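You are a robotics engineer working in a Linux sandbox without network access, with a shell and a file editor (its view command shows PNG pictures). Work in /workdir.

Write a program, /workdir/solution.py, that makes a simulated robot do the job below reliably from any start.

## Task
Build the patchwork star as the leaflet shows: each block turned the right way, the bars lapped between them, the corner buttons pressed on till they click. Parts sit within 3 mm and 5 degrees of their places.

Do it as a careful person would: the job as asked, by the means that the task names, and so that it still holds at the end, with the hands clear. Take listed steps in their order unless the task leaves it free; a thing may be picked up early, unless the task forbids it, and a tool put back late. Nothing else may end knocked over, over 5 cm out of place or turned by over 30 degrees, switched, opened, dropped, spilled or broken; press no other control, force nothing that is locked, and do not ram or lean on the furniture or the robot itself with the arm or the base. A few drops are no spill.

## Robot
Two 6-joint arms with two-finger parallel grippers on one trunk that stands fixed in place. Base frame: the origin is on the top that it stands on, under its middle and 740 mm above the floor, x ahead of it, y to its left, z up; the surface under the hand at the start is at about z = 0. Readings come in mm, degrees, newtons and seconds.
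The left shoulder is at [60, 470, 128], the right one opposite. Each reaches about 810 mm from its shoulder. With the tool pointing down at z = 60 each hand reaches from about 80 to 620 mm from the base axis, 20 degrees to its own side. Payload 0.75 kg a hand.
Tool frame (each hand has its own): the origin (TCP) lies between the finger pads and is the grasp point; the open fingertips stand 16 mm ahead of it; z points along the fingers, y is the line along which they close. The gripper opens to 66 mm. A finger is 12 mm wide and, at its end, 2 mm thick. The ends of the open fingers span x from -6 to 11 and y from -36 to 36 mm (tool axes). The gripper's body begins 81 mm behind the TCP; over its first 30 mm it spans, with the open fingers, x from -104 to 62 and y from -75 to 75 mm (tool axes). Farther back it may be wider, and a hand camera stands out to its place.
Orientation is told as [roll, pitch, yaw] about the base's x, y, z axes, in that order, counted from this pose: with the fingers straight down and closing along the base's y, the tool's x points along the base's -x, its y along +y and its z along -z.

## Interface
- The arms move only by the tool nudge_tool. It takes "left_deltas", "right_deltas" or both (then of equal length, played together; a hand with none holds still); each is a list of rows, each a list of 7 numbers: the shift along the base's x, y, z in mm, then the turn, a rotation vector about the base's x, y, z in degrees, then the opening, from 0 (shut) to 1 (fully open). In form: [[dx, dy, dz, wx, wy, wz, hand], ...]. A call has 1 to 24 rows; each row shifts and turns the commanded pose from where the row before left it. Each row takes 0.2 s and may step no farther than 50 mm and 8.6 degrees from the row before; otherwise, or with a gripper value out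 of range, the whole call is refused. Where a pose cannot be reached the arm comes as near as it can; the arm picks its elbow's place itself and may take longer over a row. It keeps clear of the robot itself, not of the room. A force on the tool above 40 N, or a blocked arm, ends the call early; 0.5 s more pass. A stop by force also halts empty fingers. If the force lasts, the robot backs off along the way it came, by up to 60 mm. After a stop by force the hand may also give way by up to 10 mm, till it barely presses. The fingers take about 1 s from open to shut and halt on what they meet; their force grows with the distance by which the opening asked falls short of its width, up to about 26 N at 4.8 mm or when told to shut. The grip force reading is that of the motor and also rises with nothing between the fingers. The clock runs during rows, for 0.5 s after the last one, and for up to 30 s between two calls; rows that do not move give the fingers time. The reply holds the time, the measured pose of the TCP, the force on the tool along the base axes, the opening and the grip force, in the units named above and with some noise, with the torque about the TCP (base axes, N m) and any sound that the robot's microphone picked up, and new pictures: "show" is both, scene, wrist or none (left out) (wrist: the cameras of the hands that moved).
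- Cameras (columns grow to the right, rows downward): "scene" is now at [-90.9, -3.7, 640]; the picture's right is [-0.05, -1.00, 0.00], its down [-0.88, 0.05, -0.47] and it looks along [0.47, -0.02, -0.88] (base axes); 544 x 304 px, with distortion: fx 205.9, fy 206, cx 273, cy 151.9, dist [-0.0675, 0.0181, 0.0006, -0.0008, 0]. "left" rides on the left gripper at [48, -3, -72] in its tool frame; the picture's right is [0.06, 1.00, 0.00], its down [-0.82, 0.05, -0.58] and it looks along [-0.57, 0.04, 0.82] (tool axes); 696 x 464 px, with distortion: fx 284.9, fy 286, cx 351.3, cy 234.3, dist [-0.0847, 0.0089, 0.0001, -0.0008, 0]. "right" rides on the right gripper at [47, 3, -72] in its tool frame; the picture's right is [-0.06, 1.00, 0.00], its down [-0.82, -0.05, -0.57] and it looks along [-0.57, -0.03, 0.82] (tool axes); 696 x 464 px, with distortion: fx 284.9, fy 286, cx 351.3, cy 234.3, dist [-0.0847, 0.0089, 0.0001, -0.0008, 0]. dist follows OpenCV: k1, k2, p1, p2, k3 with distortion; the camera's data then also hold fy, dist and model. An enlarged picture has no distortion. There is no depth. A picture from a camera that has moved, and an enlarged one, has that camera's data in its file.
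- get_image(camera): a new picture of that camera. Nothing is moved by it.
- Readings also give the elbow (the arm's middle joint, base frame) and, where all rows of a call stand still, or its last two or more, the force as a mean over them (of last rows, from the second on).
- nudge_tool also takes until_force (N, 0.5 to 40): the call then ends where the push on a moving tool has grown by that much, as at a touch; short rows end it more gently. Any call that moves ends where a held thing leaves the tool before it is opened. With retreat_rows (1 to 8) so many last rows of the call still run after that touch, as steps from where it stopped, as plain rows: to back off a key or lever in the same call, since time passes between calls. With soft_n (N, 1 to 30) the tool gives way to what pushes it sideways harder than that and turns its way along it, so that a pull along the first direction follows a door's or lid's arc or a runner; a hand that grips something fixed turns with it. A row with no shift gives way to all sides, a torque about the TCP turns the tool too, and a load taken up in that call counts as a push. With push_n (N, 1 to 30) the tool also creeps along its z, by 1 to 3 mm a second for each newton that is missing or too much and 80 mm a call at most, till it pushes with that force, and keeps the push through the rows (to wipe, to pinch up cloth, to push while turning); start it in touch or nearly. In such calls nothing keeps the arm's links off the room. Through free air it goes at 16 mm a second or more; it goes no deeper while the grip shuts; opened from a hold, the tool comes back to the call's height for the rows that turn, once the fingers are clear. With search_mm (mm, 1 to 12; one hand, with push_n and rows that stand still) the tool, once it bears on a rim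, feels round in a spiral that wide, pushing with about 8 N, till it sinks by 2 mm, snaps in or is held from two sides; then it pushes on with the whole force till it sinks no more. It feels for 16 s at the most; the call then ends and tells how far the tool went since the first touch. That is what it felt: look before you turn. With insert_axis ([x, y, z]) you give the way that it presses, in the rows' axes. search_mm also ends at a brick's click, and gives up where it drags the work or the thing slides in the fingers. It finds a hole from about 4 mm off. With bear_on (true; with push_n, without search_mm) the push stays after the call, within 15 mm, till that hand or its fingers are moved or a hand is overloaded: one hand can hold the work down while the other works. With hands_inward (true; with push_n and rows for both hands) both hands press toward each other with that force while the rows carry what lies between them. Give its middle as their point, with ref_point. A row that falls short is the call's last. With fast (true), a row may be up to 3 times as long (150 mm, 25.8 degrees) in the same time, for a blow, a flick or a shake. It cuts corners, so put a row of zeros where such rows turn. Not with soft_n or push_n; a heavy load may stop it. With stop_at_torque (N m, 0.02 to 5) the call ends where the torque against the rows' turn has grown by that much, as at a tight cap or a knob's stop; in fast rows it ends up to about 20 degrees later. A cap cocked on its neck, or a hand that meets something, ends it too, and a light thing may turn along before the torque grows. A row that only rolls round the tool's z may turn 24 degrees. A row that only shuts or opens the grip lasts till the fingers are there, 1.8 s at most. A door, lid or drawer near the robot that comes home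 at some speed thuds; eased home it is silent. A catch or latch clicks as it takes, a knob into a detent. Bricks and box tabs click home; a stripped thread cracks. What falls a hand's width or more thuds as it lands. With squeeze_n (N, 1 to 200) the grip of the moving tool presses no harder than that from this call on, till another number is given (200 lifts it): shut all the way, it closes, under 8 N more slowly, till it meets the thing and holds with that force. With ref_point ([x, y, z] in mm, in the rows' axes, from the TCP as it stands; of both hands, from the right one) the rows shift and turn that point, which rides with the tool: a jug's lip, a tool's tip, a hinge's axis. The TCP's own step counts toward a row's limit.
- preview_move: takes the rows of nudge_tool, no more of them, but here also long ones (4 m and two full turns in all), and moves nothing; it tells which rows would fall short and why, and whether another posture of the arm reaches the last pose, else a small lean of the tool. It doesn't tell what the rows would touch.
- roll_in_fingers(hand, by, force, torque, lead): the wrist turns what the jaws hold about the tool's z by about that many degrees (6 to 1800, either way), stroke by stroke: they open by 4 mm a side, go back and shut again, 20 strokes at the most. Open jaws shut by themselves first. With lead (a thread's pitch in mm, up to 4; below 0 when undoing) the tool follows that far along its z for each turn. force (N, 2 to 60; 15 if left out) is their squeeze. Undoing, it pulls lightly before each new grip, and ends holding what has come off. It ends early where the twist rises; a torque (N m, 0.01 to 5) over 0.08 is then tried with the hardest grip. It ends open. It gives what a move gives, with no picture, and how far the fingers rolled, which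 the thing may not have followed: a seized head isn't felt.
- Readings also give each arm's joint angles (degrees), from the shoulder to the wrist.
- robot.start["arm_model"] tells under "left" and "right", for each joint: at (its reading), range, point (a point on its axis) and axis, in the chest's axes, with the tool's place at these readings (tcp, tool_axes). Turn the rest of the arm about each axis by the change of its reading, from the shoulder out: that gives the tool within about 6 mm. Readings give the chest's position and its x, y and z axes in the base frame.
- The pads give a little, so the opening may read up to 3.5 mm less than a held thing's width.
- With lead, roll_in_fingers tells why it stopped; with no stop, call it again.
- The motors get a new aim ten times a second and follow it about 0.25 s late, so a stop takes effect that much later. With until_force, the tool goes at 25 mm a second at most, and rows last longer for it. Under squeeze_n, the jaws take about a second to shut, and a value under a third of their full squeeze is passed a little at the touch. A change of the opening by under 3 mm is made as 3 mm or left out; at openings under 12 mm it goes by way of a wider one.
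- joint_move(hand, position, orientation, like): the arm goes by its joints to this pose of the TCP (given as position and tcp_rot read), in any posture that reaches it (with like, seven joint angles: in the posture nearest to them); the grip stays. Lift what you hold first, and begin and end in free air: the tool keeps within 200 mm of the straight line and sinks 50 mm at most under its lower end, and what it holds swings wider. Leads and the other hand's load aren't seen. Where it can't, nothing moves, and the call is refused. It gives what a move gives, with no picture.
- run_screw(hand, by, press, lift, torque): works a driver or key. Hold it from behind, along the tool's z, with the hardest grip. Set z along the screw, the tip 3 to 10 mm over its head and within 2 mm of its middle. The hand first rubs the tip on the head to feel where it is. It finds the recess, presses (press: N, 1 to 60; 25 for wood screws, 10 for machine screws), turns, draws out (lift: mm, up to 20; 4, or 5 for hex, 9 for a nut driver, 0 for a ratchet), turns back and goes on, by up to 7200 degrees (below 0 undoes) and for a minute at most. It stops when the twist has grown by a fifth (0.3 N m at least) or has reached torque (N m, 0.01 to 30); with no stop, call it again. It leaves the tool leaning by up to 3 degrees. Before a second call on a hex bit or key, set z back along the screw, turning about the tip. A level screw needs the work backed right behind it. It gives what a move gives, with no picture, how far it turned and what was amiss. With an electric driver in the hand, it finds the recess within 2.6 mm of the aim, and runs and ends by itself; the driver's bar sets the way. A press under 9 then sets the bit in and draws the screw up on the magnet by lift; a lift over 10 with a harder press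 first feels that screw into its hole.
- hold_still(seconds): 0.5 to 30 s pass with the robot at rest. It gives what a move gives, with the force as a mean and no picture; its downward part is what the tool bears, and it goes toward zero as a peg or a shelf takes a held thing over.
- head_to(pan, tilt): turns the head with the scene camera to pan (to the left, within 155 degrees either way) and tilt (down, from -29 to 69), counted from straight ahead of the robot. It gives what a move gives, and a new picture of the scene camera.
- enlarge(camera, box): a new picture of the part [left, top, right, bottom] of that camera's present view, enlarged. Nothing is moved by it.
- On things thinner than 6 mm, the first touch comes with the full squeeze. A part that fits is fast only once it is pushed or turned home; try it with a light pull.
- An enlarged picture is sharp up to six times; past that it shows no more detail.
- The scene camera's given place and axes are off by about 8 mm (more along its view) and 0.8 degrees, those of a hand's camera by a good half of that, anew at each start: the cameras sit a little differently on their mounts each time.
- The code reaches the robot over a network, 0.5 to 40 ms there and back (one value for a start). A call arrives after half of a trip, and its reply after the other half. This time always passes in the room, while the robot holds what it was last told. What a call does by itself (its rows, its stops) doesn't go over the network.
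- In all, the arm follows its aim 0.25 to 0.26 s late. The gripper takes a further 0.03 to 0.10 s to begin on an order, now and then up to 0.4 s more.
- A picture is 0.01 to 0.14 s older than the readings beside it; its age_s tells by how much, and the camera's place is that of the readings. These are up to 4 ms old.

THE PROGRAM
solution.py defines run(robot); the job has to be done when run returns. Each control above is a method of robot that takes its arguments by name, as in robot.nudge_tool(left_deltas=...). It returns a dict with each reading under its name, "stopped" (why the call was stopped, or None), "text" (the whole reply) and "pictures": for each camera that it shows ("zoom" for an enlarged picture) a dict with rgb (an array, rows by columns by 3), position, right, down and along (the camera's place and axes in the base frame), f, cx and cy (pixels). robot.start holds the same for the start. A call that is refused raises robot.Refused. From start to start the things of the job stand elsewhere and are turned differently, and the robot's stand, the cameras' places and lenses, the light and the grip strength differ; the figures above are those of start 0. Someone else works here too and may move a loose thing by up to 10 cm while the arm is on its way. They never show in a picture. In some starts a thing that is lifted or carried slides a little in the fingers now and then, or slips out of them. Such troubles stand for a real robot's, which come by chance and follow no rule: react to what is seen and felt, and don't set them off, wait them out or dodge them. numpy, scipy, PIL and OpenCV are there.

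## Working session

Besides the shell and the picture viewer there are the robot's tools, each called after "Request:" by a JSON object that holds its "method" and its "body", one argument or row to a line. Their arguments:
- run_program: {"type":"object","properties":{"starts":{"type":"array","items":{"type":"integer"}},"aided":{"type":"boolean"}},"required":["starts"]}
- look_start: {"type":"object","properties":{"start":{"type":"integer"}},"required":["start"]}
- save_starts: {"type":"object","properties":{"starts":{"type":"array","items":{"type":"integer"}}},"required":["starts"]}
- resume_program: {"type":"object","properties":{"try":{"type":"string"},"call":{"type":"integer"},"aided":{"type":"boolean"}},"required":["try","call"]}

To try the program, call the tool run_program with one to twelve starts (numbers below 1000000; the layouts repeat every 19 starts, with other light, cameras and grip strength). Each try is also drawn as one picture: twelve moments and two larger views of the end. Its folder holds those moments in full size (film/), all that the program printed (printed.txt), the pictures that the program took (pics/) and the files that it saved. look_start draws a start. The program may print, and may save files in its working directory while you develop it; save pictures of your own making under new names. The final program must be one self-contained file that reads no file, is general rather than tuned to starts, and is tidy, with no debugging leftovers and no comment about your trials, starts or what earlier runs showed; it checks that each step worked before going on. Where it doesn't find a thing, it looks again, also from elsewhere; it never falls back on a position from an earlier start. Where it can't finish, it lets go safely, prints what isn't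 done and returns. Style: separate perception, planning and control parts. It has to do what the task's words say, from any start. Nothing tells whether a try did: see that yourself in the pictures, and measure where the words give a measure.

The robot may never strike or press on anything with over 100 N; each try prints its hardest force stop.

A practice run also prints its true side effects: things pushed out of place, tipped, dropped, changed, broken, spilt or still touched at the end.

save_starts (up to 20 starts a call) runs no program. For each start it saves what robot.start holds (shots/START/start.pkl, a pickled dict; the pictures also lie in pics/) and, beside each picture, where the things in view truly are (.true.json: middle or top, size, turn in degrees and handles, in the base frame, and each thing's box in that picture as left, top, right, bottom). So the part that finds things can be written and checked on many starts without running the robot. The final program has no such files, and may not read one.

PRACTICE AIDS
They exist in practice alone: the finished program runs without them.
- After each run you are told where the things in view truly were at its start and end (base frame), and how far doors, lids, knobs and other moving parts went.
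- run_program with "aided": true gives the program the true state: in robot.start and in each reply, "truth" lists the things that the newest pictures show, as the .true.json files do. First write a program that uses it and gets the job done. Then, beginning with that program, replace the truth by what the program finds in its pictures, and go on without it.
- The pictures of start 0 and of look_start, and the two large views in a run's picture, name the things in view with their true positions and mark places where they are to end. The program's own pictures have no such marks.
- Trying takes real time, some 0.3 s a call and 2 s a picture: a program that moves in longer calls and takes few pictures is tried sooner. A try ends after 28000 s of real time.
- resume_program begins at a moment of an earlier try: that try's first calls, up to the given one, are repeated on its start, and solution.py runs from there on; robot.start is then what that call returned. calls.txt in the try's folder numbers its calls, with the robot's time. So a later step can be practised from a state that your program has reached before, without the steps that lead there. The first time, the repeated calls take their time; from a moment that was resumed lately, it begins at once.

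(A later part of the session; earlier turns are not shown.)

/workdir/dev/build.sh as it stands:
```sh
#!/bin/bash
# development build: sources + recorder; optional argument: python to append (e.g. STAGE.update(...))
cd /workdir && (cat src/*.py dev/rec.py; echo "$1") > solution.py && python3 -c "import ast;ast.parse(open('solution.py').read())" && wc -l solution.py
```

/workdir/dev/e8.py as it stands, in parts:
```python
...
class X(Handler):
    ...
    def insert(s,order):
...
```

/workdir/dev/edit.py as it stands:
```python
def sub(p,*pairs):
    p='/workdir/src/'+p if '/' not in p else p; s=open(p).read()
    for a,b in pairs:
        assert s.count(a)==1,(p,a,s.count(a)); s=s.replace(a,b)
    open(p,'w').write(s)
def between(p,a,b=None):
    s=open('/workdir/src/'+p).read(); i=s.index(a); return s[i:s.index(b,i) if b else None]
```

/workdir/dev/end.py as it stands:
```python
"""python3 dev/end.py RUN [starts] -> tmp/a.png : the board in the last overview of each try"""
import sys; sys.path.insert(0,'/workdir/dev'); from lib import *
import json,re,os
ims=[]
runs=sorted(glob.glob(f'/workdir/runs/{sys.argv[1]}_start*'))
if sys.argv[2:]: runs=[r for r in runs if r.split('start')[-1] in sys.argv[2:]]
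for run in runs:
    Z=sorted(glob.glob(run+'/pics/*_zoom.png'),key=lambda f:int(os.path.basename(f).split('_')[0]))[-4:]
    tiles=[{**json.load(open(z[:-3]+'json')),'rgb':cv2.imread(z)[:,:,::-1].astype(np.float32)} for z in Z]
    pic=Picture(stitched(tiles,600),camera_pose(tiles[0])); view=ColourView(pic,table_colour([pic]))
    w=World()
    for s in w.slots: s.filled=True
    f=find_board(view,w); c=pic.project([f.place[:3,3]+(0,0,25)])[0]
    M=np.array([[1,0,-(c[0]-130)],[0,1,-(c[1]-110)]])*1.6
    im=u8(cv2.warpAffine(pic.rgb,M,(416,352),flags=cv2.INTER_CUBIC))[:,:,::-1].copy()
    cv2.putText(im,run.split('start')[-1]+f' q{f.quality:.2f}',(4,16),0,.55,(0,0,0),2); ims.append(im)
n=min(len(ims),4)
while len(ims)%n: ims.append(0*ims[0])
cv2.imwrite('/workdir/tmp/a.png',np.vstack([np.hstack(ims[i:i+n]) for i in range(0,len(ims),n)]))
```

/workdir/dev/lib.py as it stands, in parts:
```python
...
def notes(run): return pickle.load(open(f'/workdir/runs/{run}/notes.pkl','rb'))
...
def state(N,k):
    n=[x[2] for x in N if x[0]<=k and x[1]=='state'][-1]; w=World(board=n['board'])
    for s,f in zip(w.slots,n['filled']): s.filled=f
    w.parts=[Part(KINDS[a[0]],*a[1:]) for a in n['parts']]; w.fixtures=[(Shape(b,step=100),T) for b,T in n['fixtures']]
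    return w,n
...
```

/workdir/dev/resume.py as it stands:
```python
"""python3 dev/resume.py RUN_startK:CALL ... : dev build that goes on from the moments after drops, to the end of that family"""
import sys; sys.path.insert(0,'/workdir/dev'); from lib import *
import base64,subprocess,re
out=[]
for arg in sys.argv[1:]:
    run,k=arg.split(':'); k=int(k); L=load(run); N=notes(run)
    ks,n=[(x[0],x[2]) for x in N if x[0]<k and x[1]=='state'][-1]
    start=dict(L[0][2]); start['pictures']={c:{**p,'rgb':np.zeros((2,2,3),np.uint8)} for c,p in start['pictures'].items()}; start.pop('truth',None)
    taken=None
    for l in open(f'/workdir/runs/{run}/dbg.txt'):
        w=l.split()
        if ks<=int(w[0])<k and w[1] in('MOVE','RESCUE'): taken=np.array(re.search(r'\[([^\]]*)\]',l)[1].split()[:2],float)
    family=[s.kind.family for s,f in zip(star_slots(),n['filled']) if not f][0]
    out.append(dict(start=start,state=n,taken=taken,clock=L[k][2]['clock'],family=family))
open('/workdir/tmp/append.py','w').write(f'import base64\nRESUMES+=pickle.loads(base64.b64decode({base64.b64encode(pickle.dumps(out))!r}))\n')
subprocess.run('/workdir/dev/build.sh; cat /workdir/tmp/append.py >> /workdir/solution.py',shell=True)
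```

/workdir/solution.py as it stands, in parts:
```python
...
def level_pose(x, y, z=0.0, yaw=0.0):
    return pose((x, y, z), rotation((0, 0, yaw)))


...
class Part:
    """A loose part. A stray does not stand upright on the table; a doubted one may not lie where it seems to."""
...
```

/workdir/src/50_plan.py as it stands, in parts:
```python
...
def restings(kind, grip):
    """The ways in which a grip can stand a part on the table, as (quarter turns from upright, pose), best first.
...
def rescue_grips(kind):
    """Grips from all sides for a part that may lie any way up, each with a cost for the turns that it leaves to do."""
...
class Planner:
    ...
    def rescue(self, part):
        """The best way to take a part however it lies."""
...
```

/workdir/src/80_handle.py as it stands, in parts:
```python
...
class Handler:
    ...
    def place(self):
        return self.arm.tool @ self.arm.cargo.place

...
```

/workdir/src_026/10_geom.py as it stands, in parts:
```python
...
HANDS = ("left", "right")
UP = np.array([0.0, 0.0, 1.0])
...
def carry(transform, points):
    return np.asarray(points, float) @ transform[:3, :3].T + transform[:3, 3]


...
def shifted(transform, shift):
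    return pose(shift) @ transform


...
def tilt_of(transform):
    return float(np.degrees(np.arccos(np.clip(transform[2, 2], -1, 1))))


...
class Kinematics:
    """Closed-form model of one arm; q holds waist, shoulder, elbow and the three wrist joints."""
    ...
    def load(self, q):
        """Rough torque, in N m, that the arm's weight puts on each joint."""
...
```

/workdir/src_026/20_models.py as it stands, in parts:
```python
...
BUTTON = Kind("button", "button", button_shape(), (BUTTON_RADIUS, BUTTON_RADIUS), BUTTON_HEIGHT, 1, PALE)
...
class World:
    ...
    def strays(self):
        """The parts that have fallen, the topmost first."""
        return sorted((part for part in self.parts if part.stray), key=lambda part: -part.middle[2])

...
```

```bash
cd /workdir && cat src/36_stray.py; sed -n 172,246p src/35_find.py
```

```text
# ======================================================================================
# Perception: finding a part that has fallen, however it lies
# ======================================================================================

ANY_WAY = (6, 6, 6, 8, 8, 8)
BROOD = 30
REGION, VICINITY = 150.0, 50.0
LARGEST_HEAP = 15000.0
LOOK_ALIKES = {
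    "block": [rotation((flip, 0, 0)) @ rotation((0, 0, yaw)) for flip in (0, 180) for yaw in (0, 90, 180, 270)],
    "bar": [rotation((roll, 0, 0)) for roll in (0, 90, 180, 270)],
    "button": [rotation((flip, 0, 0)) for flip in (0, 180)],
}


class Clues:
    """The colours and edges in one view that may belong to a part and that the known bodies do not account for."""

    def __init__(self, view, kind, bodies, spot, random):
        self.picture, shape = view.picture, kind.shape
        expected, own = self._expected(bodies), view.map & kind.colours > 0
        unexplained = (view.map & (expected | UNSEEN | colour_bits("grey")) == 0) & (expected != 0)
        expected[self._background(unexplained, spot)] = 0
        self.worth = np.select([(expected == 0) | (view.map == UNSEEN), own & (view.map & expected == 0), own],
                               [0, 1, 0.4], -0.6).astype(np.float32)
        logs = np.log(self.picture.light)
        slopes = ((cv2.Sobel(logs, -1, 1, 0) + 1j * cv2.Sobel(logs, -1, 0, 1)) ** 2).sum(2) / 64
        self.edges = slopes / (abs(slopes) + 0.01) * (expected != 0) * ~self._known_edges(bodies)
        chosen = random.permutation(np.flatnonzero(shape.faces_a.any(1)))[:90]
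        self.points, self.tangents = shape.points[chosen] - kind.middle, shape.tangents[chosen]
        self.faces = shape.faces_a[chosen], shape.faces_b[chosen]

    def _expected(self, bodies):
        """For each pixel the colours that it should show; none where the robot or a leaflet is in the way."""
        expected = np.pad(np.full(self.picture.size[::-1] - 2, colour_bits("grey"), np.int16), 1)
        hulls = [(carry(where, hull), shape.colours) for shape, where in bodies for hull in shape.hulls]
        hulls.sort(key=lambda pair: pair[0][:, 2].max())
        for corners, colours in hulls + [(corners, 0) for corners in self.picture.blockers]:
            outline = self.picture.silhouette(corners)
            if outline is not None:
                cv2.fillConvexPoly(expected[1:-1, 1:-1], outline - 1, colours)
        return expected

    def _background(self, unexplained, spot):
        """The unexplained patches that are too large to be parts, such as other tables and what lies on them."""
        _, labels, stats, _ = cv2.connectedComponentsWithStats(unexplained.astype(np.uint8))
        pixel = np.linalg.norm(self.picture.place[:3, 3] - np.r_[spot, 0]) / self.picture.focal[0]
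        large = unexplained & (stats[labels, cv2.CC_STAT_AREA] * pixel ** 2 > LARGEST_HEAP)
        return cv2.dilate(large.astype(np.uint8), np.ones((13, 13))) > 0

    def _known_edges(self, bodies):
        known = np.zeros(self.picture.size[::-1], np.uint8)
        for pixel in self.picture.project(visible_edges(self.picture, bodies, np.eye(4), ())[0]):
            cv2.circle(known, np.round(pixel).astype(int).tolist(), 2, 1, -1)
        return known > 0

    def _pixels(self, turns, middles, points):
        placed = points @ turns.transpose(0, 2, 1) + middles[:, None]
        return self.picture.project(placed.reshape(-1, 3)).reshape(len(turns), -1, 2)

    def hints(self, points):
        """How much the colour seen at each point speaks for the part."""
        return sample(self.worth, self.picture.project(points).reshape(-1, 100, 2)).ravel()

    def scores(self, turns, middles, blur):
        """How well the part suits the clues at each of many poses; edges count within about blur pixels."""
        field = blur * cv2.GaussianBlur(np.dstack([self.edges.real, self.edges.imag]).astype(np.float32), (0, 0), blur)
        eyes = ((self.picture.place[:3, 3] - middles)[:, None] @ turns)[:, 0]
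        a, b = (eyes @ faces.T > (self.points * faces).sum(1) for faces in self.faces)
        pixels = self._pixels(turns, middles, self.points)
        along = ((self._pixels(turns, middles, self.points + self.tangents) - pixels) @ (1, 1j)) ** 2
        on_edge = np.clip(-(sample(field, pixels) @ (1, -1j) * along).real / (abs(along) + 1e-9), 0, 1)
        inside, outside = (sample(self.worth, self._pixels(turns, middles, self.points + way * sum(self.faces)))
                           for way in (-3, 3))
        return (inside.mean(1) + np.average(on_edge, 1, (a | b) + 1e-9)
                - np.average(np.maximum(outside - 0.4, 0), 1, (a ^ b) + 1e-9))


def rough_poses(views, kind, bodies, spot, radius, count, random):
    """Scores and poses, best first, that suit the clues round a spot: many are drawn by lot, and the best improved."""
    clues = [Clues(view, kind, bodies, spot, random) for view in views]

    def wobbles(number, spread):
        return Rotation.from_rotvec(random.normal(size=(number, 3)) * spread, degrees=True).as_matrix()

    def scores(turns, middles, blur):
        heights = turns[:, 2] @ clues[0].points.T + middles[:, 2:]
        unlikely = np.max([-0.05 * heights.min(1), 0.001 * heights.min(1), 0.02 * (heights.max(1) - 110)], axis=0)
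        return np.mean([np.maximum(each.scores(turns, middles, blur), -0.1) for each in clues], axis=0) - unlikely

    middles = random.uniform((*(spot - radius), 6), (*(spot + radius), 66), (100000, 3))
    odds = (np.mean([np.maximum(each.hints(middles), 0) for each in clues], axis=0) + 0.01) ** 3
    middles = random.choice(middles, 12000, p=odds / odds.sum())
    angles = np.c_[90 * (random.random(len(middles)) < 0.4), random.uniform(0, 360, len(middles))]
    turns = wobbles(len(middles), 8) @ Rotation.from_euler("xz", angles, degrees=True).as_matrix()
    swing = np.degrees(1 / np.maximum(kind.half_size[[1, 0, 0]], 18))
    found = scores(turns, middles, 5)
    for count_left, step in zip(np.geomspace(250, 30, 24).astype(int), np.geomspace(8, 1, 24)):
        leaders = np.argsort(-found)[:count_left]
        varied = random.random((count_left * BROOD, 6)) < 0.5
        sizes = np.tile(np.linspace(0, step, BROOD), count_left)[:, None] * varied
        turns = np.repeat(turns[leaders], BROOD, axis=0)
        shifts = (turns @ random.normal(0, sizes[:, :3])[..., None])[..., 0]
        middles = np.repeat(middles[leaders], BROOD, axis=0) + shifts
        turns = turns @ wobbles(len(turns), sizes[:, 3:] * swing)
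        found = scores(turns, middles, 0.5 + 0.5 * step)
        best = np.arange(count_left) * BROOD + found.reshape(-1, BROOD).argmax(1)
        turns, middles, found = turns[best], middles[best], found[best]
    poses = []
    for index in np.argsort(-found):
        place = pose(middles[index], turns[index]) @ pose(-kind.middle)
        outline = carry(place, kind.shape.points[::9])
        if all(abs(kind.shape.distance(carry(inverse(other), outline))).mean() > 2.5 for _, other in poses):
            poses.append((found[index], place))
    return poses[:count]


def settled(part):
    """The same part, as no stray if it stands upright on the table; a button is given a level y axis."""
    if tilt_of(part.place) < (10 if part.kind is BUTTON else 5) and abs(part.place[2, 3]) < 4:
        return Part(part.kind, levelled(part.place))
    spin = np.degrees(np.arctan2(part.place[2, 1], part.place[2, 0])) * (part.kind is BUTTON)
    return Part(part.kind, part.place @ level_pose(0, 0, 0, spin), stray=True)


def weigh_stray(views, kind, bodies, guess):
    """Fits a part to all views; returns how much speaks for it, whether that is beyond doubt, and the part."""
    pictures, pieces = [view.picture for view in views], [(kind.shape, pose(-kind.middle))]
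    near = [body for body in bodies if clearance(carry(guess, kind.probes), [body], 60) < 60]
    middle = refine(pictures, pieces, guess @ pose(kind.middle), ANY_WAY, near, (8, 4)).place
    fits = [fit_edges([picture], pieces, middle, (1.5, 1.5, 1.5, 0.3, 0.3, 0.3), near, 4) for picture in pictures]
    part = Part(kind, middle @ pose(-kind.middle))
    likeness = max(view.likeness(kind, part.place) for view in views)
    edges = sum(len(fit.points) for fit in fits) + 1
    quality = sum(fit.quality * len(fit.points) for fit in fits) / edges
    evidence = edges / len(kind.shape.points) * (quality - 0.55) * (4 + likeness)
    possible = not overlaps(part, near + [TABLE], 3) and right_way_up(pictures, kind, part.place)
    sunk = not possible  #DBG
    dbg('   try', part.middle, round(tilt_of(part.place)), round(yaw_of(part.place)), 'q', quality, [round(f.quality, 2) for f in fits], [len(f.points) for f in fits], 'like', likeness, 'ev', evidence, 'sunk', sunk)  #DBG
    TRIED.append((evidence, quality, likeness, sunk, [len(f.points) for f in fits], [f.quality for f in fits], part))  #DBG
    return evidence, evidence > 1.1 and quality > 0.77 and likeness > 0.7 and possible, part


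def find_stray(views, kind, bodies, guesses):
    """The part at the best of the guessed poses and their look-alikes; None if it is not there."""
    trials = sorted((weigh_stray(views, kind, bodies, guess) for guess in guesses), key=lambda trial: -trial[0])
    trials += [weigh_stray(views, kind, bodies, part.place @ pose(kind.middle, turn) @ pose(-kind.middle))
               for _, _, part in trials[:3] for turn in LOOK_ALIKES[kind.family][1:]]
    best = max((trial for trial in trials if trial[1]), key=lambda trial: trial[0], default=None)
    return best and settled(best[2])


def turned_right(view, kind, place):
    """Whether a split block shows its coloured half where this pose has it."""
    quarters = range(0, kind.symmetry, 90) if kind.family == "block" else [0]
    return max(quarters, key=lambda yaw: view.likeness(kind, place @ level_pose(0, 0, 0, yaw))) == 0


def pattern(picture, kind, place, height):
    """How strongly circles on the face at this height are patterned, by a block's dots or a button's four holes."""
    angles, offsets = np.linspace(0, 2 * np.pi, 96, endpoint=False), np.linspace(-3, 3, 9)
    circle = np.c_[np.cos(angles), np.sin(angles), 0 * angles] * (BUTTON_HOLES if kind is BUTTON else 0.7 * BLOCK_HALF)
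    middles = lattice(offsets, offsets, [height])
    pixels = np.array([picture.project(carry(place, circle + middle)) for middle in middles])
    waves = np.linalg.norm(np.fft.rfft(np.log(sample(picture.light, pixels)), axis=1), axis=2) / len(angles)
    return np.max(waves[:, 4] - waves[:, 3]) if kind is BUTTON else np.median(waves[:, 9:24].max(1))


def right_way_up(pictures, kind, place):
    """Whether the faces in view suit this pose: the top of a block or button is patterned, its underside plain."""
    votes = 0
    for picture in pictures if kind.family != "bar" else ():
        facing = unit(carry(inverse(place), picture.place[:3, 3]) - kind.middle)[2]
        if abs(facing) > 0.3 and picture.sees(carry(place, kind.probes)).mean() > 0.8:
            votes += facing * np.clip(pattern(picture, kind, place, kind.height * (facing > 0)) / PLAIN - 1, -1, 2)
    return votes >= 0


def match(view, kind, fit):
    """How well both the edges and the colours of a view suit a fitted part."""
    return min(fit.quality, view.likeness(kind, fit.place) + 0.1)


def overlaps(part, bodies, slack=1):
    probes = carry(part.place, part.kind.probes)
    return any(shape.distance(carry(inverse(where), probes)).min() < -slack for shape, where in bodies)


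def recall_parts(view, known, bodies):
    """Sorts the parts known so far: those seen where they lay, those whose places are covered, and the lost ones."""
    trusted = [part for part in known if not part.stray and not part.doubted]
    seen, covered, lost = [], [], [part for part in known if part not in trusted]
    for part in trusted:
        others = bodies + [(other.kind.shape, other.place) for other in trusted if other is not part]
        fit = fit_part(view.picture, part.kind, part.place, others)
        if match(view, part.kind, fit) > 0.8 and np.linalg.norm((fit.place - part.place)[:2, 3]) < 8:
            seen.append(Part(part.kind, levelled(fit.place)))
        else:
            (covered if view.covered(part) else lost).append(part)
    return seen, covered, lost


def find_parts(view, kinds, bodies):
    """The parts that lie on the table, clear of the bodies; kinds lists one entry for each part sought."""
    eye = view.picture.place[:3, 3]

    def in_the_open(places):
        keep = on_table(places)
        for shape, where in bodies:
            back = inverse(where)
            keep[keep] = ~shape.hides(carry(back, eye), carry(back, places[keep] + 8 * UP))
        return keep

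    found = []
    for kind in dict.fromkeys(kinds):
        for guess in view.candidates(kind, 2 * kinds.count(kind) + 3, in_the_open):
            fit = fit_part(view.picture, kind, guess, bodies)
            found.append((match(view, kind, fit), Part(kind, fit.place)))
    parts, wanted = [], list(kinds)
    for score, part in sorted(found, key=lambda pair: -pair[0] - (pair[1].kind is not BUTTON)):
        taken = bodies + [(other.kind.shape, other.place) for other in parts]
        if score > (0.75 if part.kind is BUTTON else 0.65) and part.kind in wanted and not overlaps(part, taken):
            wanted.remove(part.kind)
            parts.append(Part(part.kind, levelled(part.place)))
    return parts
```

```bash
cd /workdir && cat > tmp/flip.py <<'EOF'
import sys; sys.path.insert(0,'/workdir/dev'); from lib import *
run='028_start250'; L=load(run); N=notes(run)
K={h:Kinematics(L[0][2],h) for h in HANDS}
for k in (819,867,910,954,998,1044):
    w,n=state(N,k); part=w.strays()[0]; P=Planner(w,K); base=part.place.copy(); out=[]
    low=carry(base,part.kind.shape.points)[:,2].min()
    for lift in (0,-low,-low+1):
        part.place=shifted(base,lift*UP); m=P.rescue(part); out.append((round(lift,1),m.hand,round(m.cost,1),round(tilt_of(m.grip))))
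    print(k,part.middle,round(tilt_of(base)),out)
G=[(round(c,1),round(tilt_of(g)),[w[0] for w in restings(BUTTON,g)]) for g,c in rescue_grips(BUTTON) if abs(g[0,1])<.01 and g[1,1]>0]
print(G)
EOF
python3 tmp/flip.py; grep -l "button" runs/0{1,2}*/dbg.txt | while read f; do grep -H -E "RESCUE \w+ button" $f; done | cut -c1-140 | grep -v 028_start250 | tail -30
```

```text
819 [260.67 -57.25   8.93] 175 [(0, 'right', np.float64(54.6), 0), (np.float64(2.6), 'right', np.float64(31.9), 40), (np.float64(3.6), 'right', np.float64(28.6), 40)]
867 [189.38 -29.5    8.74] 176 [(0, 'right', np.float64(47.5), 10), (np.float64(2.1), 'right', np.float64(29.2), 40), (np.float64(3.1), 'right', np.float64(28.3), 40)]
910 [159.09   0.86   8.5 ] 177 [(0, 'left', np.float64(49.6), 0), (np.float64(3.1), 'left', np.float64(29.3), 40), (np.float64(4.1), 'left', np.float64(28.0), 40)]
954 [189.07  90.38   8.93] 175 [(0, 'left', np.float64(47.4), 10), (np.float64(2.3), 'left', np.float64(27.9), 40), (np.float64(3.3), 'left', np.float64(27.5), 40)]
998 [190.59 -32.21   9.07] 174 [(0, 'right', np.float64(47.5), 10), (np.float64(2.6), 'right', np.float64(29.3), 50), (np.float64(3.6), 'right', np.float64(28.5), 50)]
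1044 [188.84 -31.21   8.69] 176 [(0, 'right', np.float64(47.6), 10), (np.float64(2.2), 'right', np.float64(29.0), 50), (np.float64(3.2), 'right', np.float64(28.4), 40)]
[(24.8, 90, [1]), (24.5, 100, [1]), (24.3, 110, [1]), (24.0, 120, [1]), (3.8, 130, [0, 1]), (3.5, 140, [0]), (3.3, 150, [0]), (3.0, 160, [0]), (2.8, 170, [0]), (2.5, 180, [0]), (2.3, 170, [0]), (2.5, 160, [0]), (2.8, 150, [0]), (3.0, 140, [0, 1]), (23.3, 130, [1]), (23.5, 120, [1]), (23.8, 110, [1]), (24.0, 100, [1]), (24.3, 90, [1]), (24.8, 90, [1]), (24.5, 80, [1]), (24.3, 70, [1]), (24.0, 60, [1]), (23.8, 50, [1, 2]), (43.5, 40, [2]), (43.3, 30, [2]), (43.0, 20, [2]), (42.8, 10, [2]), (42.5, 0, [2]), (42.3, 10, [2]), (42.5, 20, [2]), (42.8, 30, [2]), (23.0, 40, [1, 2]), (23.3, 50, [1]), (23.5, 60, [1]), (23.8, 70, [1]), (24.0, 80, [1]), (24.3, 90, [1])]
runs/015_start100/dbg.txt:306 RESCUE left button [289.48 317.85   5.54] cost 7.39 room 14.0 pad [ 0.   0.  10.5] dir [-0.17  0.   -0.98]
runs/015_start100/dbg.txt:502 RESCUE left button [216.39 161.58   7.  ] cost 6.79 room 14.0 pad [ 0.   0.  10.5] dir [-0.13  0.11 -0.98]
runs/015_start100/dbg.txt:2043 RESCUE left button [245.39  78.78   7.  ] cost 6.74 room 14.0 pad [ 0.   0.  10.5] dir [ 0.  0. -1.]
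runs/015_start102/dbg.txt:360 RESCUE left button [202.46  66.39   7.  ] cost 6.74 room 14.0 pad [ 0.   0.  10.5] dir [ 0.  0. -1.]
runs/015_start103/dbg.txt:2376 RESCUE left button [183.49 184.81  11.  ] cost 28.72 room 14.0 pad [ 0.   0.  10.5] dir [-0.98  0.   -0.17]
runs/015_start103/dbg.txt:2617 RESCUE left button [270.39 227.29  50.66] cost 5.88 room 14.0 pad [ 0.   0.  10.5] dir [-0.17  0.   -0.98]
runs/017_start205/dbg.txt:769 RESCUE right button [442.21 -41.93  47.14] cost 6.41 room 14.0 pad [ 0.   0.  10.5] dir [-0.34  0.   -0.94]
runs/017_start208/dbg.txt:753 RESCUE right button [ 359.14 -121.72   47.01] cost 6.51 room 14.0 pad [ 0.   0.  10.5] dir [-0.09 -0.15 -0.98]
runs/017_start208/dbg.txt:867 RESCUE left button [211.3   77.11   5.49] cost 47.55 room 14.0 pad [ 0.  -0.   3.5] dir [0. 0. 1.]
runs/017_start208/dbg.txt:914 RESCUE left button [160.79   0.07   5.92] cost 47.32 room 14.0 pad [ 0.  -0.   3.5] dir [-0.17  0.    0.98]
runs/017_start208/dbg.txt:960 RESCUE right button [159.93 -29.32   6.65] cost 29.97 room 14.0 pad [ 0.  -0.   3.5] dir [-0.64  0.    0.77]
runs/017_start208/dbg.txt:1011 RESCUE left button [250.34  87.7   11.77] cost 7.69 room 14.0 pad [ 0.   0.  10.5] dir [-0.64  0.   -0.77]
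runs/017_start209/dbg.txt:714 RESCUE left button [247.61  56.88   7.  ] cost 9.11 room 14.0 pad [ 0.   0.  10.5] dir [ 0.34 -0.   -0.94]
runs/017_start209/dbg.txt:741 RESCUE left button [246.99  56.94  11.06] cost 28.57 room 14.0 pad [ 0.   0.  10.5] dir [-0.94  0.   -0.34]
runs/017_start209/dbg.txt:786 RESCUE left button [189.12  -1.71  10.97] cost 9.7 room 14.0 pad [ 0.   0.  10.5] dir [-0.77  0.   -0.64]
```

```bash
cd /workdir && python3 - <<'EOF'
import sys
sys.path.insert(0,'dev')
from edit import sub
sub('36_stray.py',
('''    """The same part, as no stray if it stands upright on the table; a button is given a level y axis."""''',
 '''    """The same part, as no stray if it stands upright on the table.

    A stray is lifted as far as it seems to reach into the table, and a button is given a level y axis.
    """'''),
('''    return Part(part.kind, part.place @ level_pose(0, 0, 0, spin), stray=True)''',
 '''    depth = max(0.0, -carry(part.place, part.kind.shape.points)[:, 2].min())
    return Part(part.kind, shifted(part.place, depth * UP) @ level_pose(0, 0, 0, spin), stray=True)'''))
EOF
awk '$1>=838 && $1<=846' runs/028_start250/calls.txt | tr '\n' ';'; awk '$1>=926 && $1<=934' runs/028_start250/calls.txt | tr '\n' ';'; echo
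# how deep were earlier strays found in the table, by kind
cat > tmp/depth.py <<'EOF'
import sys; sys.path.insert(0,'/workdir/dev'); from lib import *
D={}
for run in sorted(glob.glob('/workdir/runs/02[1-8]_start*')):
    run=run.split('/')[-1]
    try: N=notes(run)
    except Exception: continue
    kind=None
    for k,what,n in N:
        if what=='seek': kind=KINDS[n['kind']]
        if what=='found':
            low=carry(n['place'],kind.shape.points)[:,2].min(); t=tilt_of(n['place'])
            if low<4 and t>8: D.setdefault((kind.family,int(round(t/45)*45)),[]).append(round(float(low),1))
for k,v in sorted(D.items()): print(k,v)
EOF
python3 tmp/depth.py; python3 dev/resume.py 028_start250:796 028_start250:930 && wc -l solution.py
```

```text
838 1318.8 s nudge_tool;839 1320.0 s nudge_tool;840 1320.7 s nudge_tool;841 1321.8 s nudge_tool;842 1324.4 s nudge_tool;843 1325.1 s nudge_tool;844 1326.2 s nudge_tool;845 1328.2 s nudge_tool;846 1333.2 s nudge_tool;926 1474.2 s nudge_tool;927 1475.2 s nudge_tool;928 1476.0 s nudge_tool;929 1477.1 s nudge_tool;930 1479.7 s nudge_tool;931 1480.4 s nudge_tool;932 1481.5 s nudge_tool;933 1483.5 s nudge_tool;934 1487.8 s nudge_tool;
('bar', 0) [-0.8, 1.2, -0.7, -2.6, -1.2, -0.5, 0.4, -2.7]
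('bar', 45) [0.1]
('bar', 90) [-0.3, -1.2, -0.9, -0.4, -0.5, -2.1, -0.5, -0.0, 1.0, -0.9, -0.9, -0.6, -1.1, -0.2, 3.8, -0.3, -1.0, 1.5, 1.0]
('block', 0) [0.6, -0.0, -0.3, -1.2, 1.2]
('block', 45) [-0.5, -0.9]
('button', 180) [-2.6, -2.1, -3.1, -2.3, -2.6, -2.2, -2.3, -2.3, -2.8, -2.1, -2.1, -3.5]
2534 solution.py
2536 solution.py
```

Request:
{"method": "resume_program", "body": {
  "try": "028_start250",
  "call": 796,
  "aided": true
}}

```text
start 250: the program ran to its end; ended at 1519 s after 177 calls; force stops 0; side effects: none; picture: runs/029_start250/film.png
truly, at the start (base frame, mm): patchwork board middle [392.0, -104.0, 25.0], turned 175.0 degrees; patchwork block middle [245.0, 98.0, 9.0], turned -100.0 degrees; patchwork block middle [382.0, 190.0, 9.0], turned 3.0 degrees; patchwork block middle [499.0, 312.0, 9.0], turned 136.0 degrees; patchwork block middle [256.0, 302.0, 9.0], turned 16.0 degrees; patchwork block middle [481.0, 106.0, 9.0], turned -164.0 degrees; patchwork block middle [270.0, 206.0, 9.0], turned -121.0 degrees; patchwork block middle [387.0, 80.0, 9.0], turned 159.0 degrees; patchwork block middle [382.0, 330.0, 9.0], turned -57.0 degrees; patchwork block middle [453.0, 185.0, 9.0], turned 2.0 degrees; light bar middle [376.0, -260.0, 14.0], turned -1.0 degrees; light bar middle [370.0, -305.0, 14.0], turned -2.0 degrees; light bar middle [367.0, -361.0, 14.0], turned -7.0 degrees; dark bar middle [363.0, -416.0, 14.0], turned -2.0 degrees; dark bar middle [363.0, -465.0, 14.0], turned -1.0 degrees; dark bar middle [356.0, -521.0, 14.0], turned -7.0 degrees
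truly, at the end (base frame, mm): patchwork board middle [392.0, -104.0, 25.0], turned 175.0 degrees; patchwork block middle [392.0, -104.0, 21.0], turned -95.0 degrees; patchwork block middle [462.0, -110.0, 21.0], turned -95.0 degrees; patchwork block middle [321.0, -98.0, 21.0], turned 85.0 degrees; patchwork block middle [386.0, -174.0, 21.0], turned 175.0 degrees; patchwork block middle [398.0, -33.0, 21.0], turned -5.0 degrees; patchwork block middle [315.0, -168.0, 21.0], turned -95.0 degrees; patchwork block middle [456.0, -181.0, 21.0], turned -5.0 degrees; patchwork block middle [327.0, -27.0, 21.0], turned 175.0 degrees; patchwork block middle [469.0, -39.0, 21.0], turned 85.0 degrees; light bar middle [401.0, 3.0, 26.0], turned 175.0 degrees; light bar middle [395.0, -68.0, 26.0], turned 175.0 degrees; light bar middle [389.0, -139.0, 26.0], turned 175.0 degrees; dark bar middle [357.0, -100.0, 26.0], turned 85.0 degrees; dark bar middle [427.0, -106.0, 26.0], turned -95.0 degrees; dark bar middle [286.0, -94.0, 26.0], turned 85.0 degrees
The star is finished.
real time 422
```

Request:
{"method": "resume_program", "body": {
  "try": "028_start250",
  "call": 930,
  "aided": true
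}}

```text
start 250: the program ran to its end; ended at 1763 s after 179 calls; force stops 0; side effects: none; picture: runs/030_start250/film.png
truly, at the start (base frame, mm): patchwork board middle [392.0, -104.0, 25.0], turned 175.0 degrees; patchwork block middle [245.0, 98.0, 9.0], turned -100.0 degrees; patchwork block middle [382.0, 190.0, 9.0], turned 3.0 degrees; patchwork block middle [499.0, 312.0, 9.0], turned 136.0 degrees; patchwork block middle [256.0, 302.0, 9.0], turned 16.0 degrees; patchwork block middle [481.0, 106.0, 9.0], turned -164.0 degrees; patchwork block middle [270.0, 206.0, 9.0], turned -121.0 degrees; patchwork block middle [387.0, 80.0, 9.0], turned 159.0 degrees; patchwork block middle [382.0, 330.0, 9.0], turned -57.0 degrees; patchwork block middle [453.0, 185.0, 9.0], turned 2.0 degrees; light bar middle [376.0, -260.0, 14.0], turned -1.0 degrees; light bar middle [370.0, -305.0, 14.0], turned -2.0 degrees; light bar middle [367.0, -361.0, 14.0], turned -7.0 degrees; dark bar middle [363.0, -416.0, 14.0], turned -2.0 degrees; dark bar middle [363.0, -465.0, 14.0], turned -1.0 degrees; dark bar middle [356.0, -521.0, 14.0], turned -7.0 degrees
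truly, at the end (base frame, mm): patchwork board middle [392.0, -104.0, 25.0], turned 175.0 degrees; patchwork block middle [392.0, -104.0, 21.0], turned -95.0 degrees; patchwork block middle [462.0, -110.0, 21.0], turned -95.0 degrees; patchwork block middle [321.0, -98.0, 21.0], turned 85.0 degrees; patchwork block middle [386.0, -174.0, 21.0], turned 175.0 degrees; patchwork block middle [398.0, -33.0, 21.0], turned -5.0 degrees; patchwork block middle [315.0, -168.0, 21.0], turned -95.0 degrees; patchwork block middle [456.0, -181.0, 21.0], turned -5.0 degrees; patchwork block middle [327.0, -27.0, 21.0], turned 175.0 degrees; patchwork block middle [469.0, -39.0, 21.0], turned 85.0 degrees; light bar middle [401.0, 3.0, 26.0], turned 175.0 degrees; light bar middle [395.0, -68.0, 26.0], turned 175.0 degrees; light bar middle [389.0, -139.0, 26.0], turned 175.0 degrees; dark bar middle [357.0, -100.0, 26.0], turned 85.0 degrees; dark bar middle [427.0, -106.0, 26.0], turned -95.0 degrees; dark bar middle [286.0, -94.0, 26.0], turned 85.0 degrees
The star is finished.
real time 422
```

```bash
cd /workdir; for r in 029 030; do grep -E "MOVE|SEEK|FOUND|RESCUE|PUT|gripped|at part|down |SETBACK|VISIT|CLICK|held" runs/${r}_start250/dbg.txt | cut -c1-130 | head -24; echo; done; python3 dev/end.py 028; cp tmp/a.png tmp/b.png
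```

```text
19 SEEK button [256.25 -56.04] 50.0
23 FOUND True [260.56 -56.89   7.94] 175
23 RESCUE right button [260.56 -56.89   7.94] cost 28.0 room 14.0 pad [ 0.  -0.   3.5] dir [0.64 0.   0.77]
32 at part [ 1.11 -1.56 -0.7   0.13  0.06  0.07] [1.4 2.9 1.4]
33 gripped 22.3 [1.8 2.2 2.1]
35   held 0.85 [ 0.93 -1.55  0.02 -0.03  0.    0.18]
40 PUT 114 (array([245.03, 115.07,  12.  ]), 90, np.float64(9.930217066572885))
43   held 0.87 [ 0.03 -0.07 -0.06 -0.01 -0.01 -0.  ]
45 down [-0.06  0.16  2.17  0.37 -0.16  0.27] [-0.4 -2.2  0.5]
68 SEEK button [249.16 120.78] 50.0
72 FOUND True [250.53 120.5   12.13] 89
72 RESCUE left button [250.53 120.5   12.13] cost 7.53 room 14.0 pad [ 0.   0.  10.5] dir [-0.64  0.   -0.77]
78 at part [ 0.31 -0.37  0.34  0.38 -0.09 -0.37] [-1.4  1.5  0.1]
79 gripped 22.3 [-1.4  0.   2.6]
81   held 0.96 [ 0.48 -0.22 -0.67 -0.58  0.   -0.02]
86 PUT 120 (array([190. , -30. ,  -0.5]), 0, np.float64(0.8774833323217783))
89   held 0.98 [ 0.   -0.02  0.23 -0.   -0.01 -0.  ]
91 down [ 0.69 -0.51  0.07 -0.27  0.41  0.01] [0.8 0.5 3.7]
103 MOVE left button [218.74  25.35] [ 106.5 -106.5] lean 12 reach 516
110 at part [ 0.41 -0.49 -0.75  0.06 -0.2  -0.04] [-0.4  0.1  0.3]
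111 gripped 22.3 [0.1 0.  5.9]
113   held 0.89 [-0.7   0.47  0.52  0.03  0.08 -0.03]
116   held 0.91 [-0.09 -0.01 -0.22  0.03  0.08  0.  ]
120   held 0.9 [ 0.01 -0.02  0.13  0.02  0.08  0.  ]

19 SEEK button [186.84  89.9 ] 50.0
23 FOUND True [188.63  90.56   7.69] 176
23 RESCUE left button [188.63  90.56   7.69] cost 28.57 room 14.0 pad [ 0.  -0.   3.5] dir [0.64 0.   0.77]
29 at part [ 0.42 -0.07 -0.16  0.18  0.16 -0.27] [-0.2  0.4  0.7]
30 gripped 22.3 [0.  0.9 5.1]
32   held 0.85 [ 0.16  0.28  0.47 -0.01 -0.    0.05]
37 PUT 120 (array([305.02, 115.08,  12.  ]), 90, np.float64(9.94287178594633))
41   held 0.89 [ 0.09 -0.14 -0.03  0.    0.01  0.  ]
43 down [ 0.47 -0.88 -0.4  -0.23 -0.22 -0.25] [-0.5  1.   4.5]
65 SEEK button [308.45 122.88] 50.0
70 FOUND True [308.98 120.54  12.2 ] 88
70 RESCUE left button [308.98 120.54  12.2 ] cost 7.53 room 14.0 pad [ 0.   0.  10.5] dir [-0.64  0.   -0.77]
76 at part [-0.07  0.64  1.33  0.15 -0.05  0.4 ] [-0.7  0.7  1. ]
77 gripped 22.3 [0.3 0.  0.5]
79   held 0.97 [ 0.34  0.78  0.05 -1.09 -0.   -0.03]
84 PUT 129 (array([250. ,  60. ,  -0.5]), 0, np.float64(1.2712620641487593))
87   held 0.97 [ 0.01 -0.03  0.1   0.   -0.01 -0.  ]
89 down [-0.24 -0.71  0.45 -0.24  0.33 -0.09] [0.  0.8 5.1]
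101 MOVE left button [249.38  58.65] [ 106.5 -106.5] lean 12 reach 516
108 at part [ 0.33  0.27  0.5  -0.08  0.02 -0.02] [0.2 0.3 0.6]
109 gripped 22.3 [ 0.3 -0.3  4.2]
111   held 0.91 [ 0.42  0.61  1.18  0.02 -0.12  0.05]
113   held 0.91 [-0.02 -0.    0.01  0.02 -0.1   0.  ]
116   held 0.85 [ 0.04  0.   -0.06  0.02 -0.08 -0.  ]
```

View /workdir/tmp/b.png

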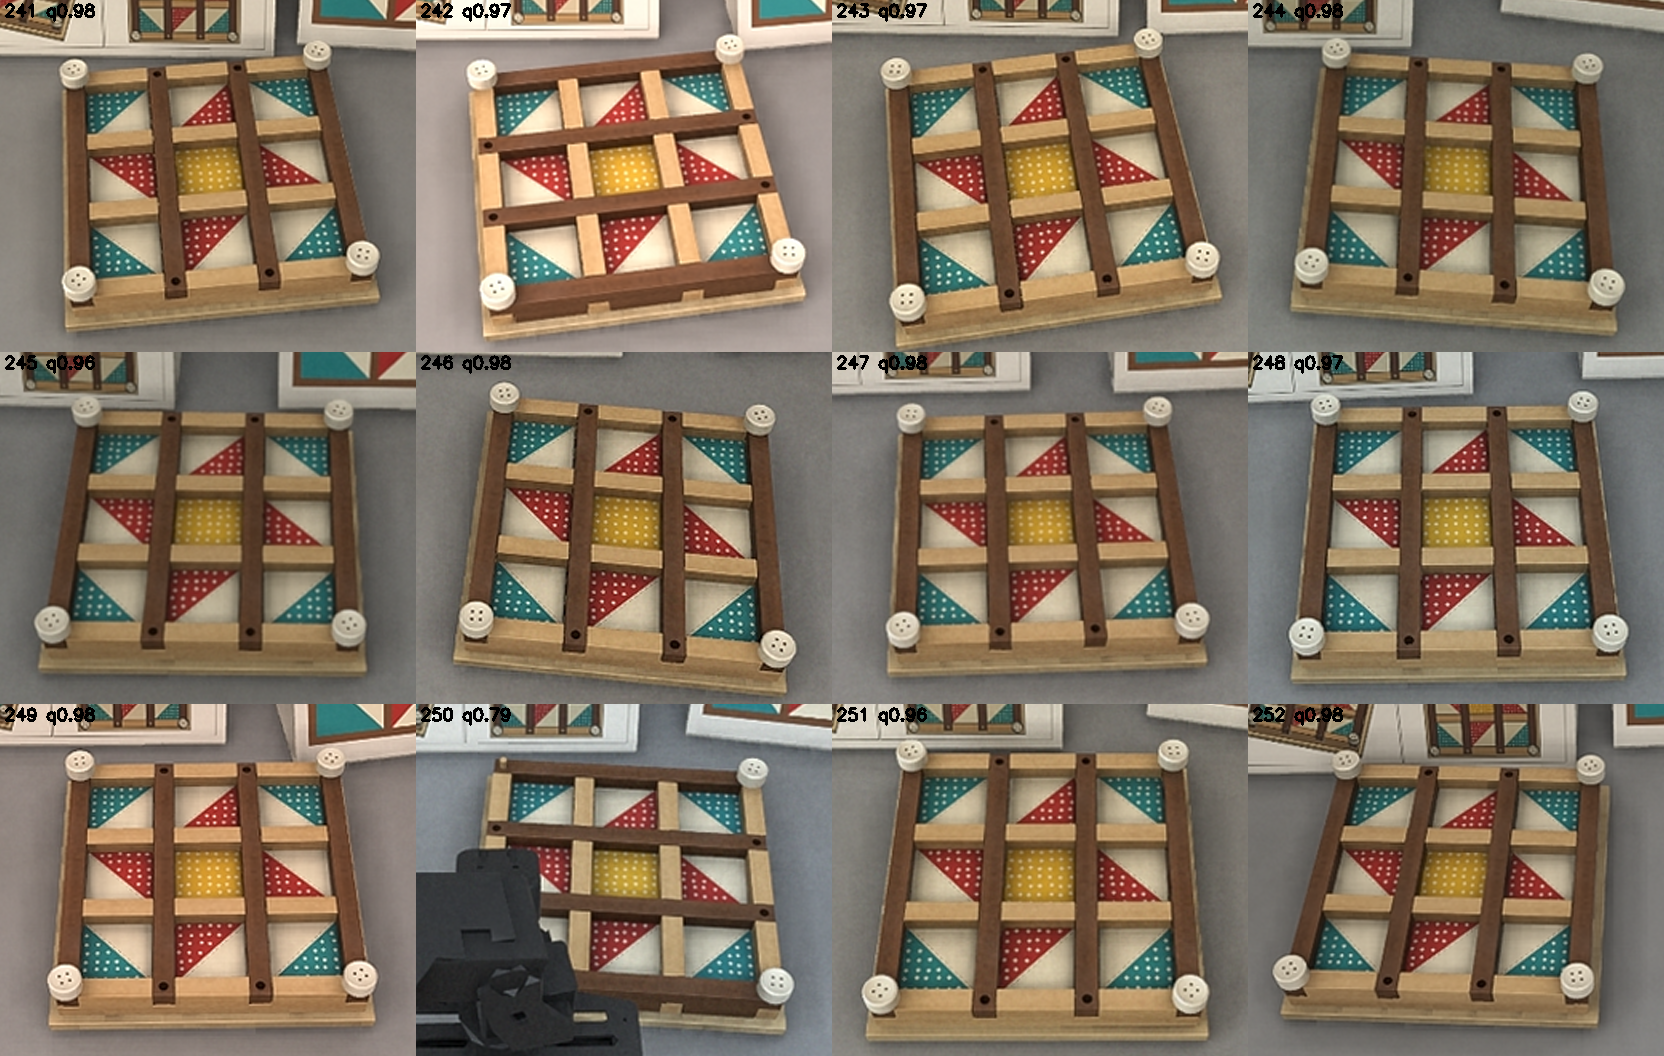

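```bash
cd /workdir && rm -rf src_030 && cp -r src src_030 && dev/build.sh 'STAGE.update(block=0,bar=0,button=0.6,roll=0.5,most=4)'
```

```text
2534 solution.py
```

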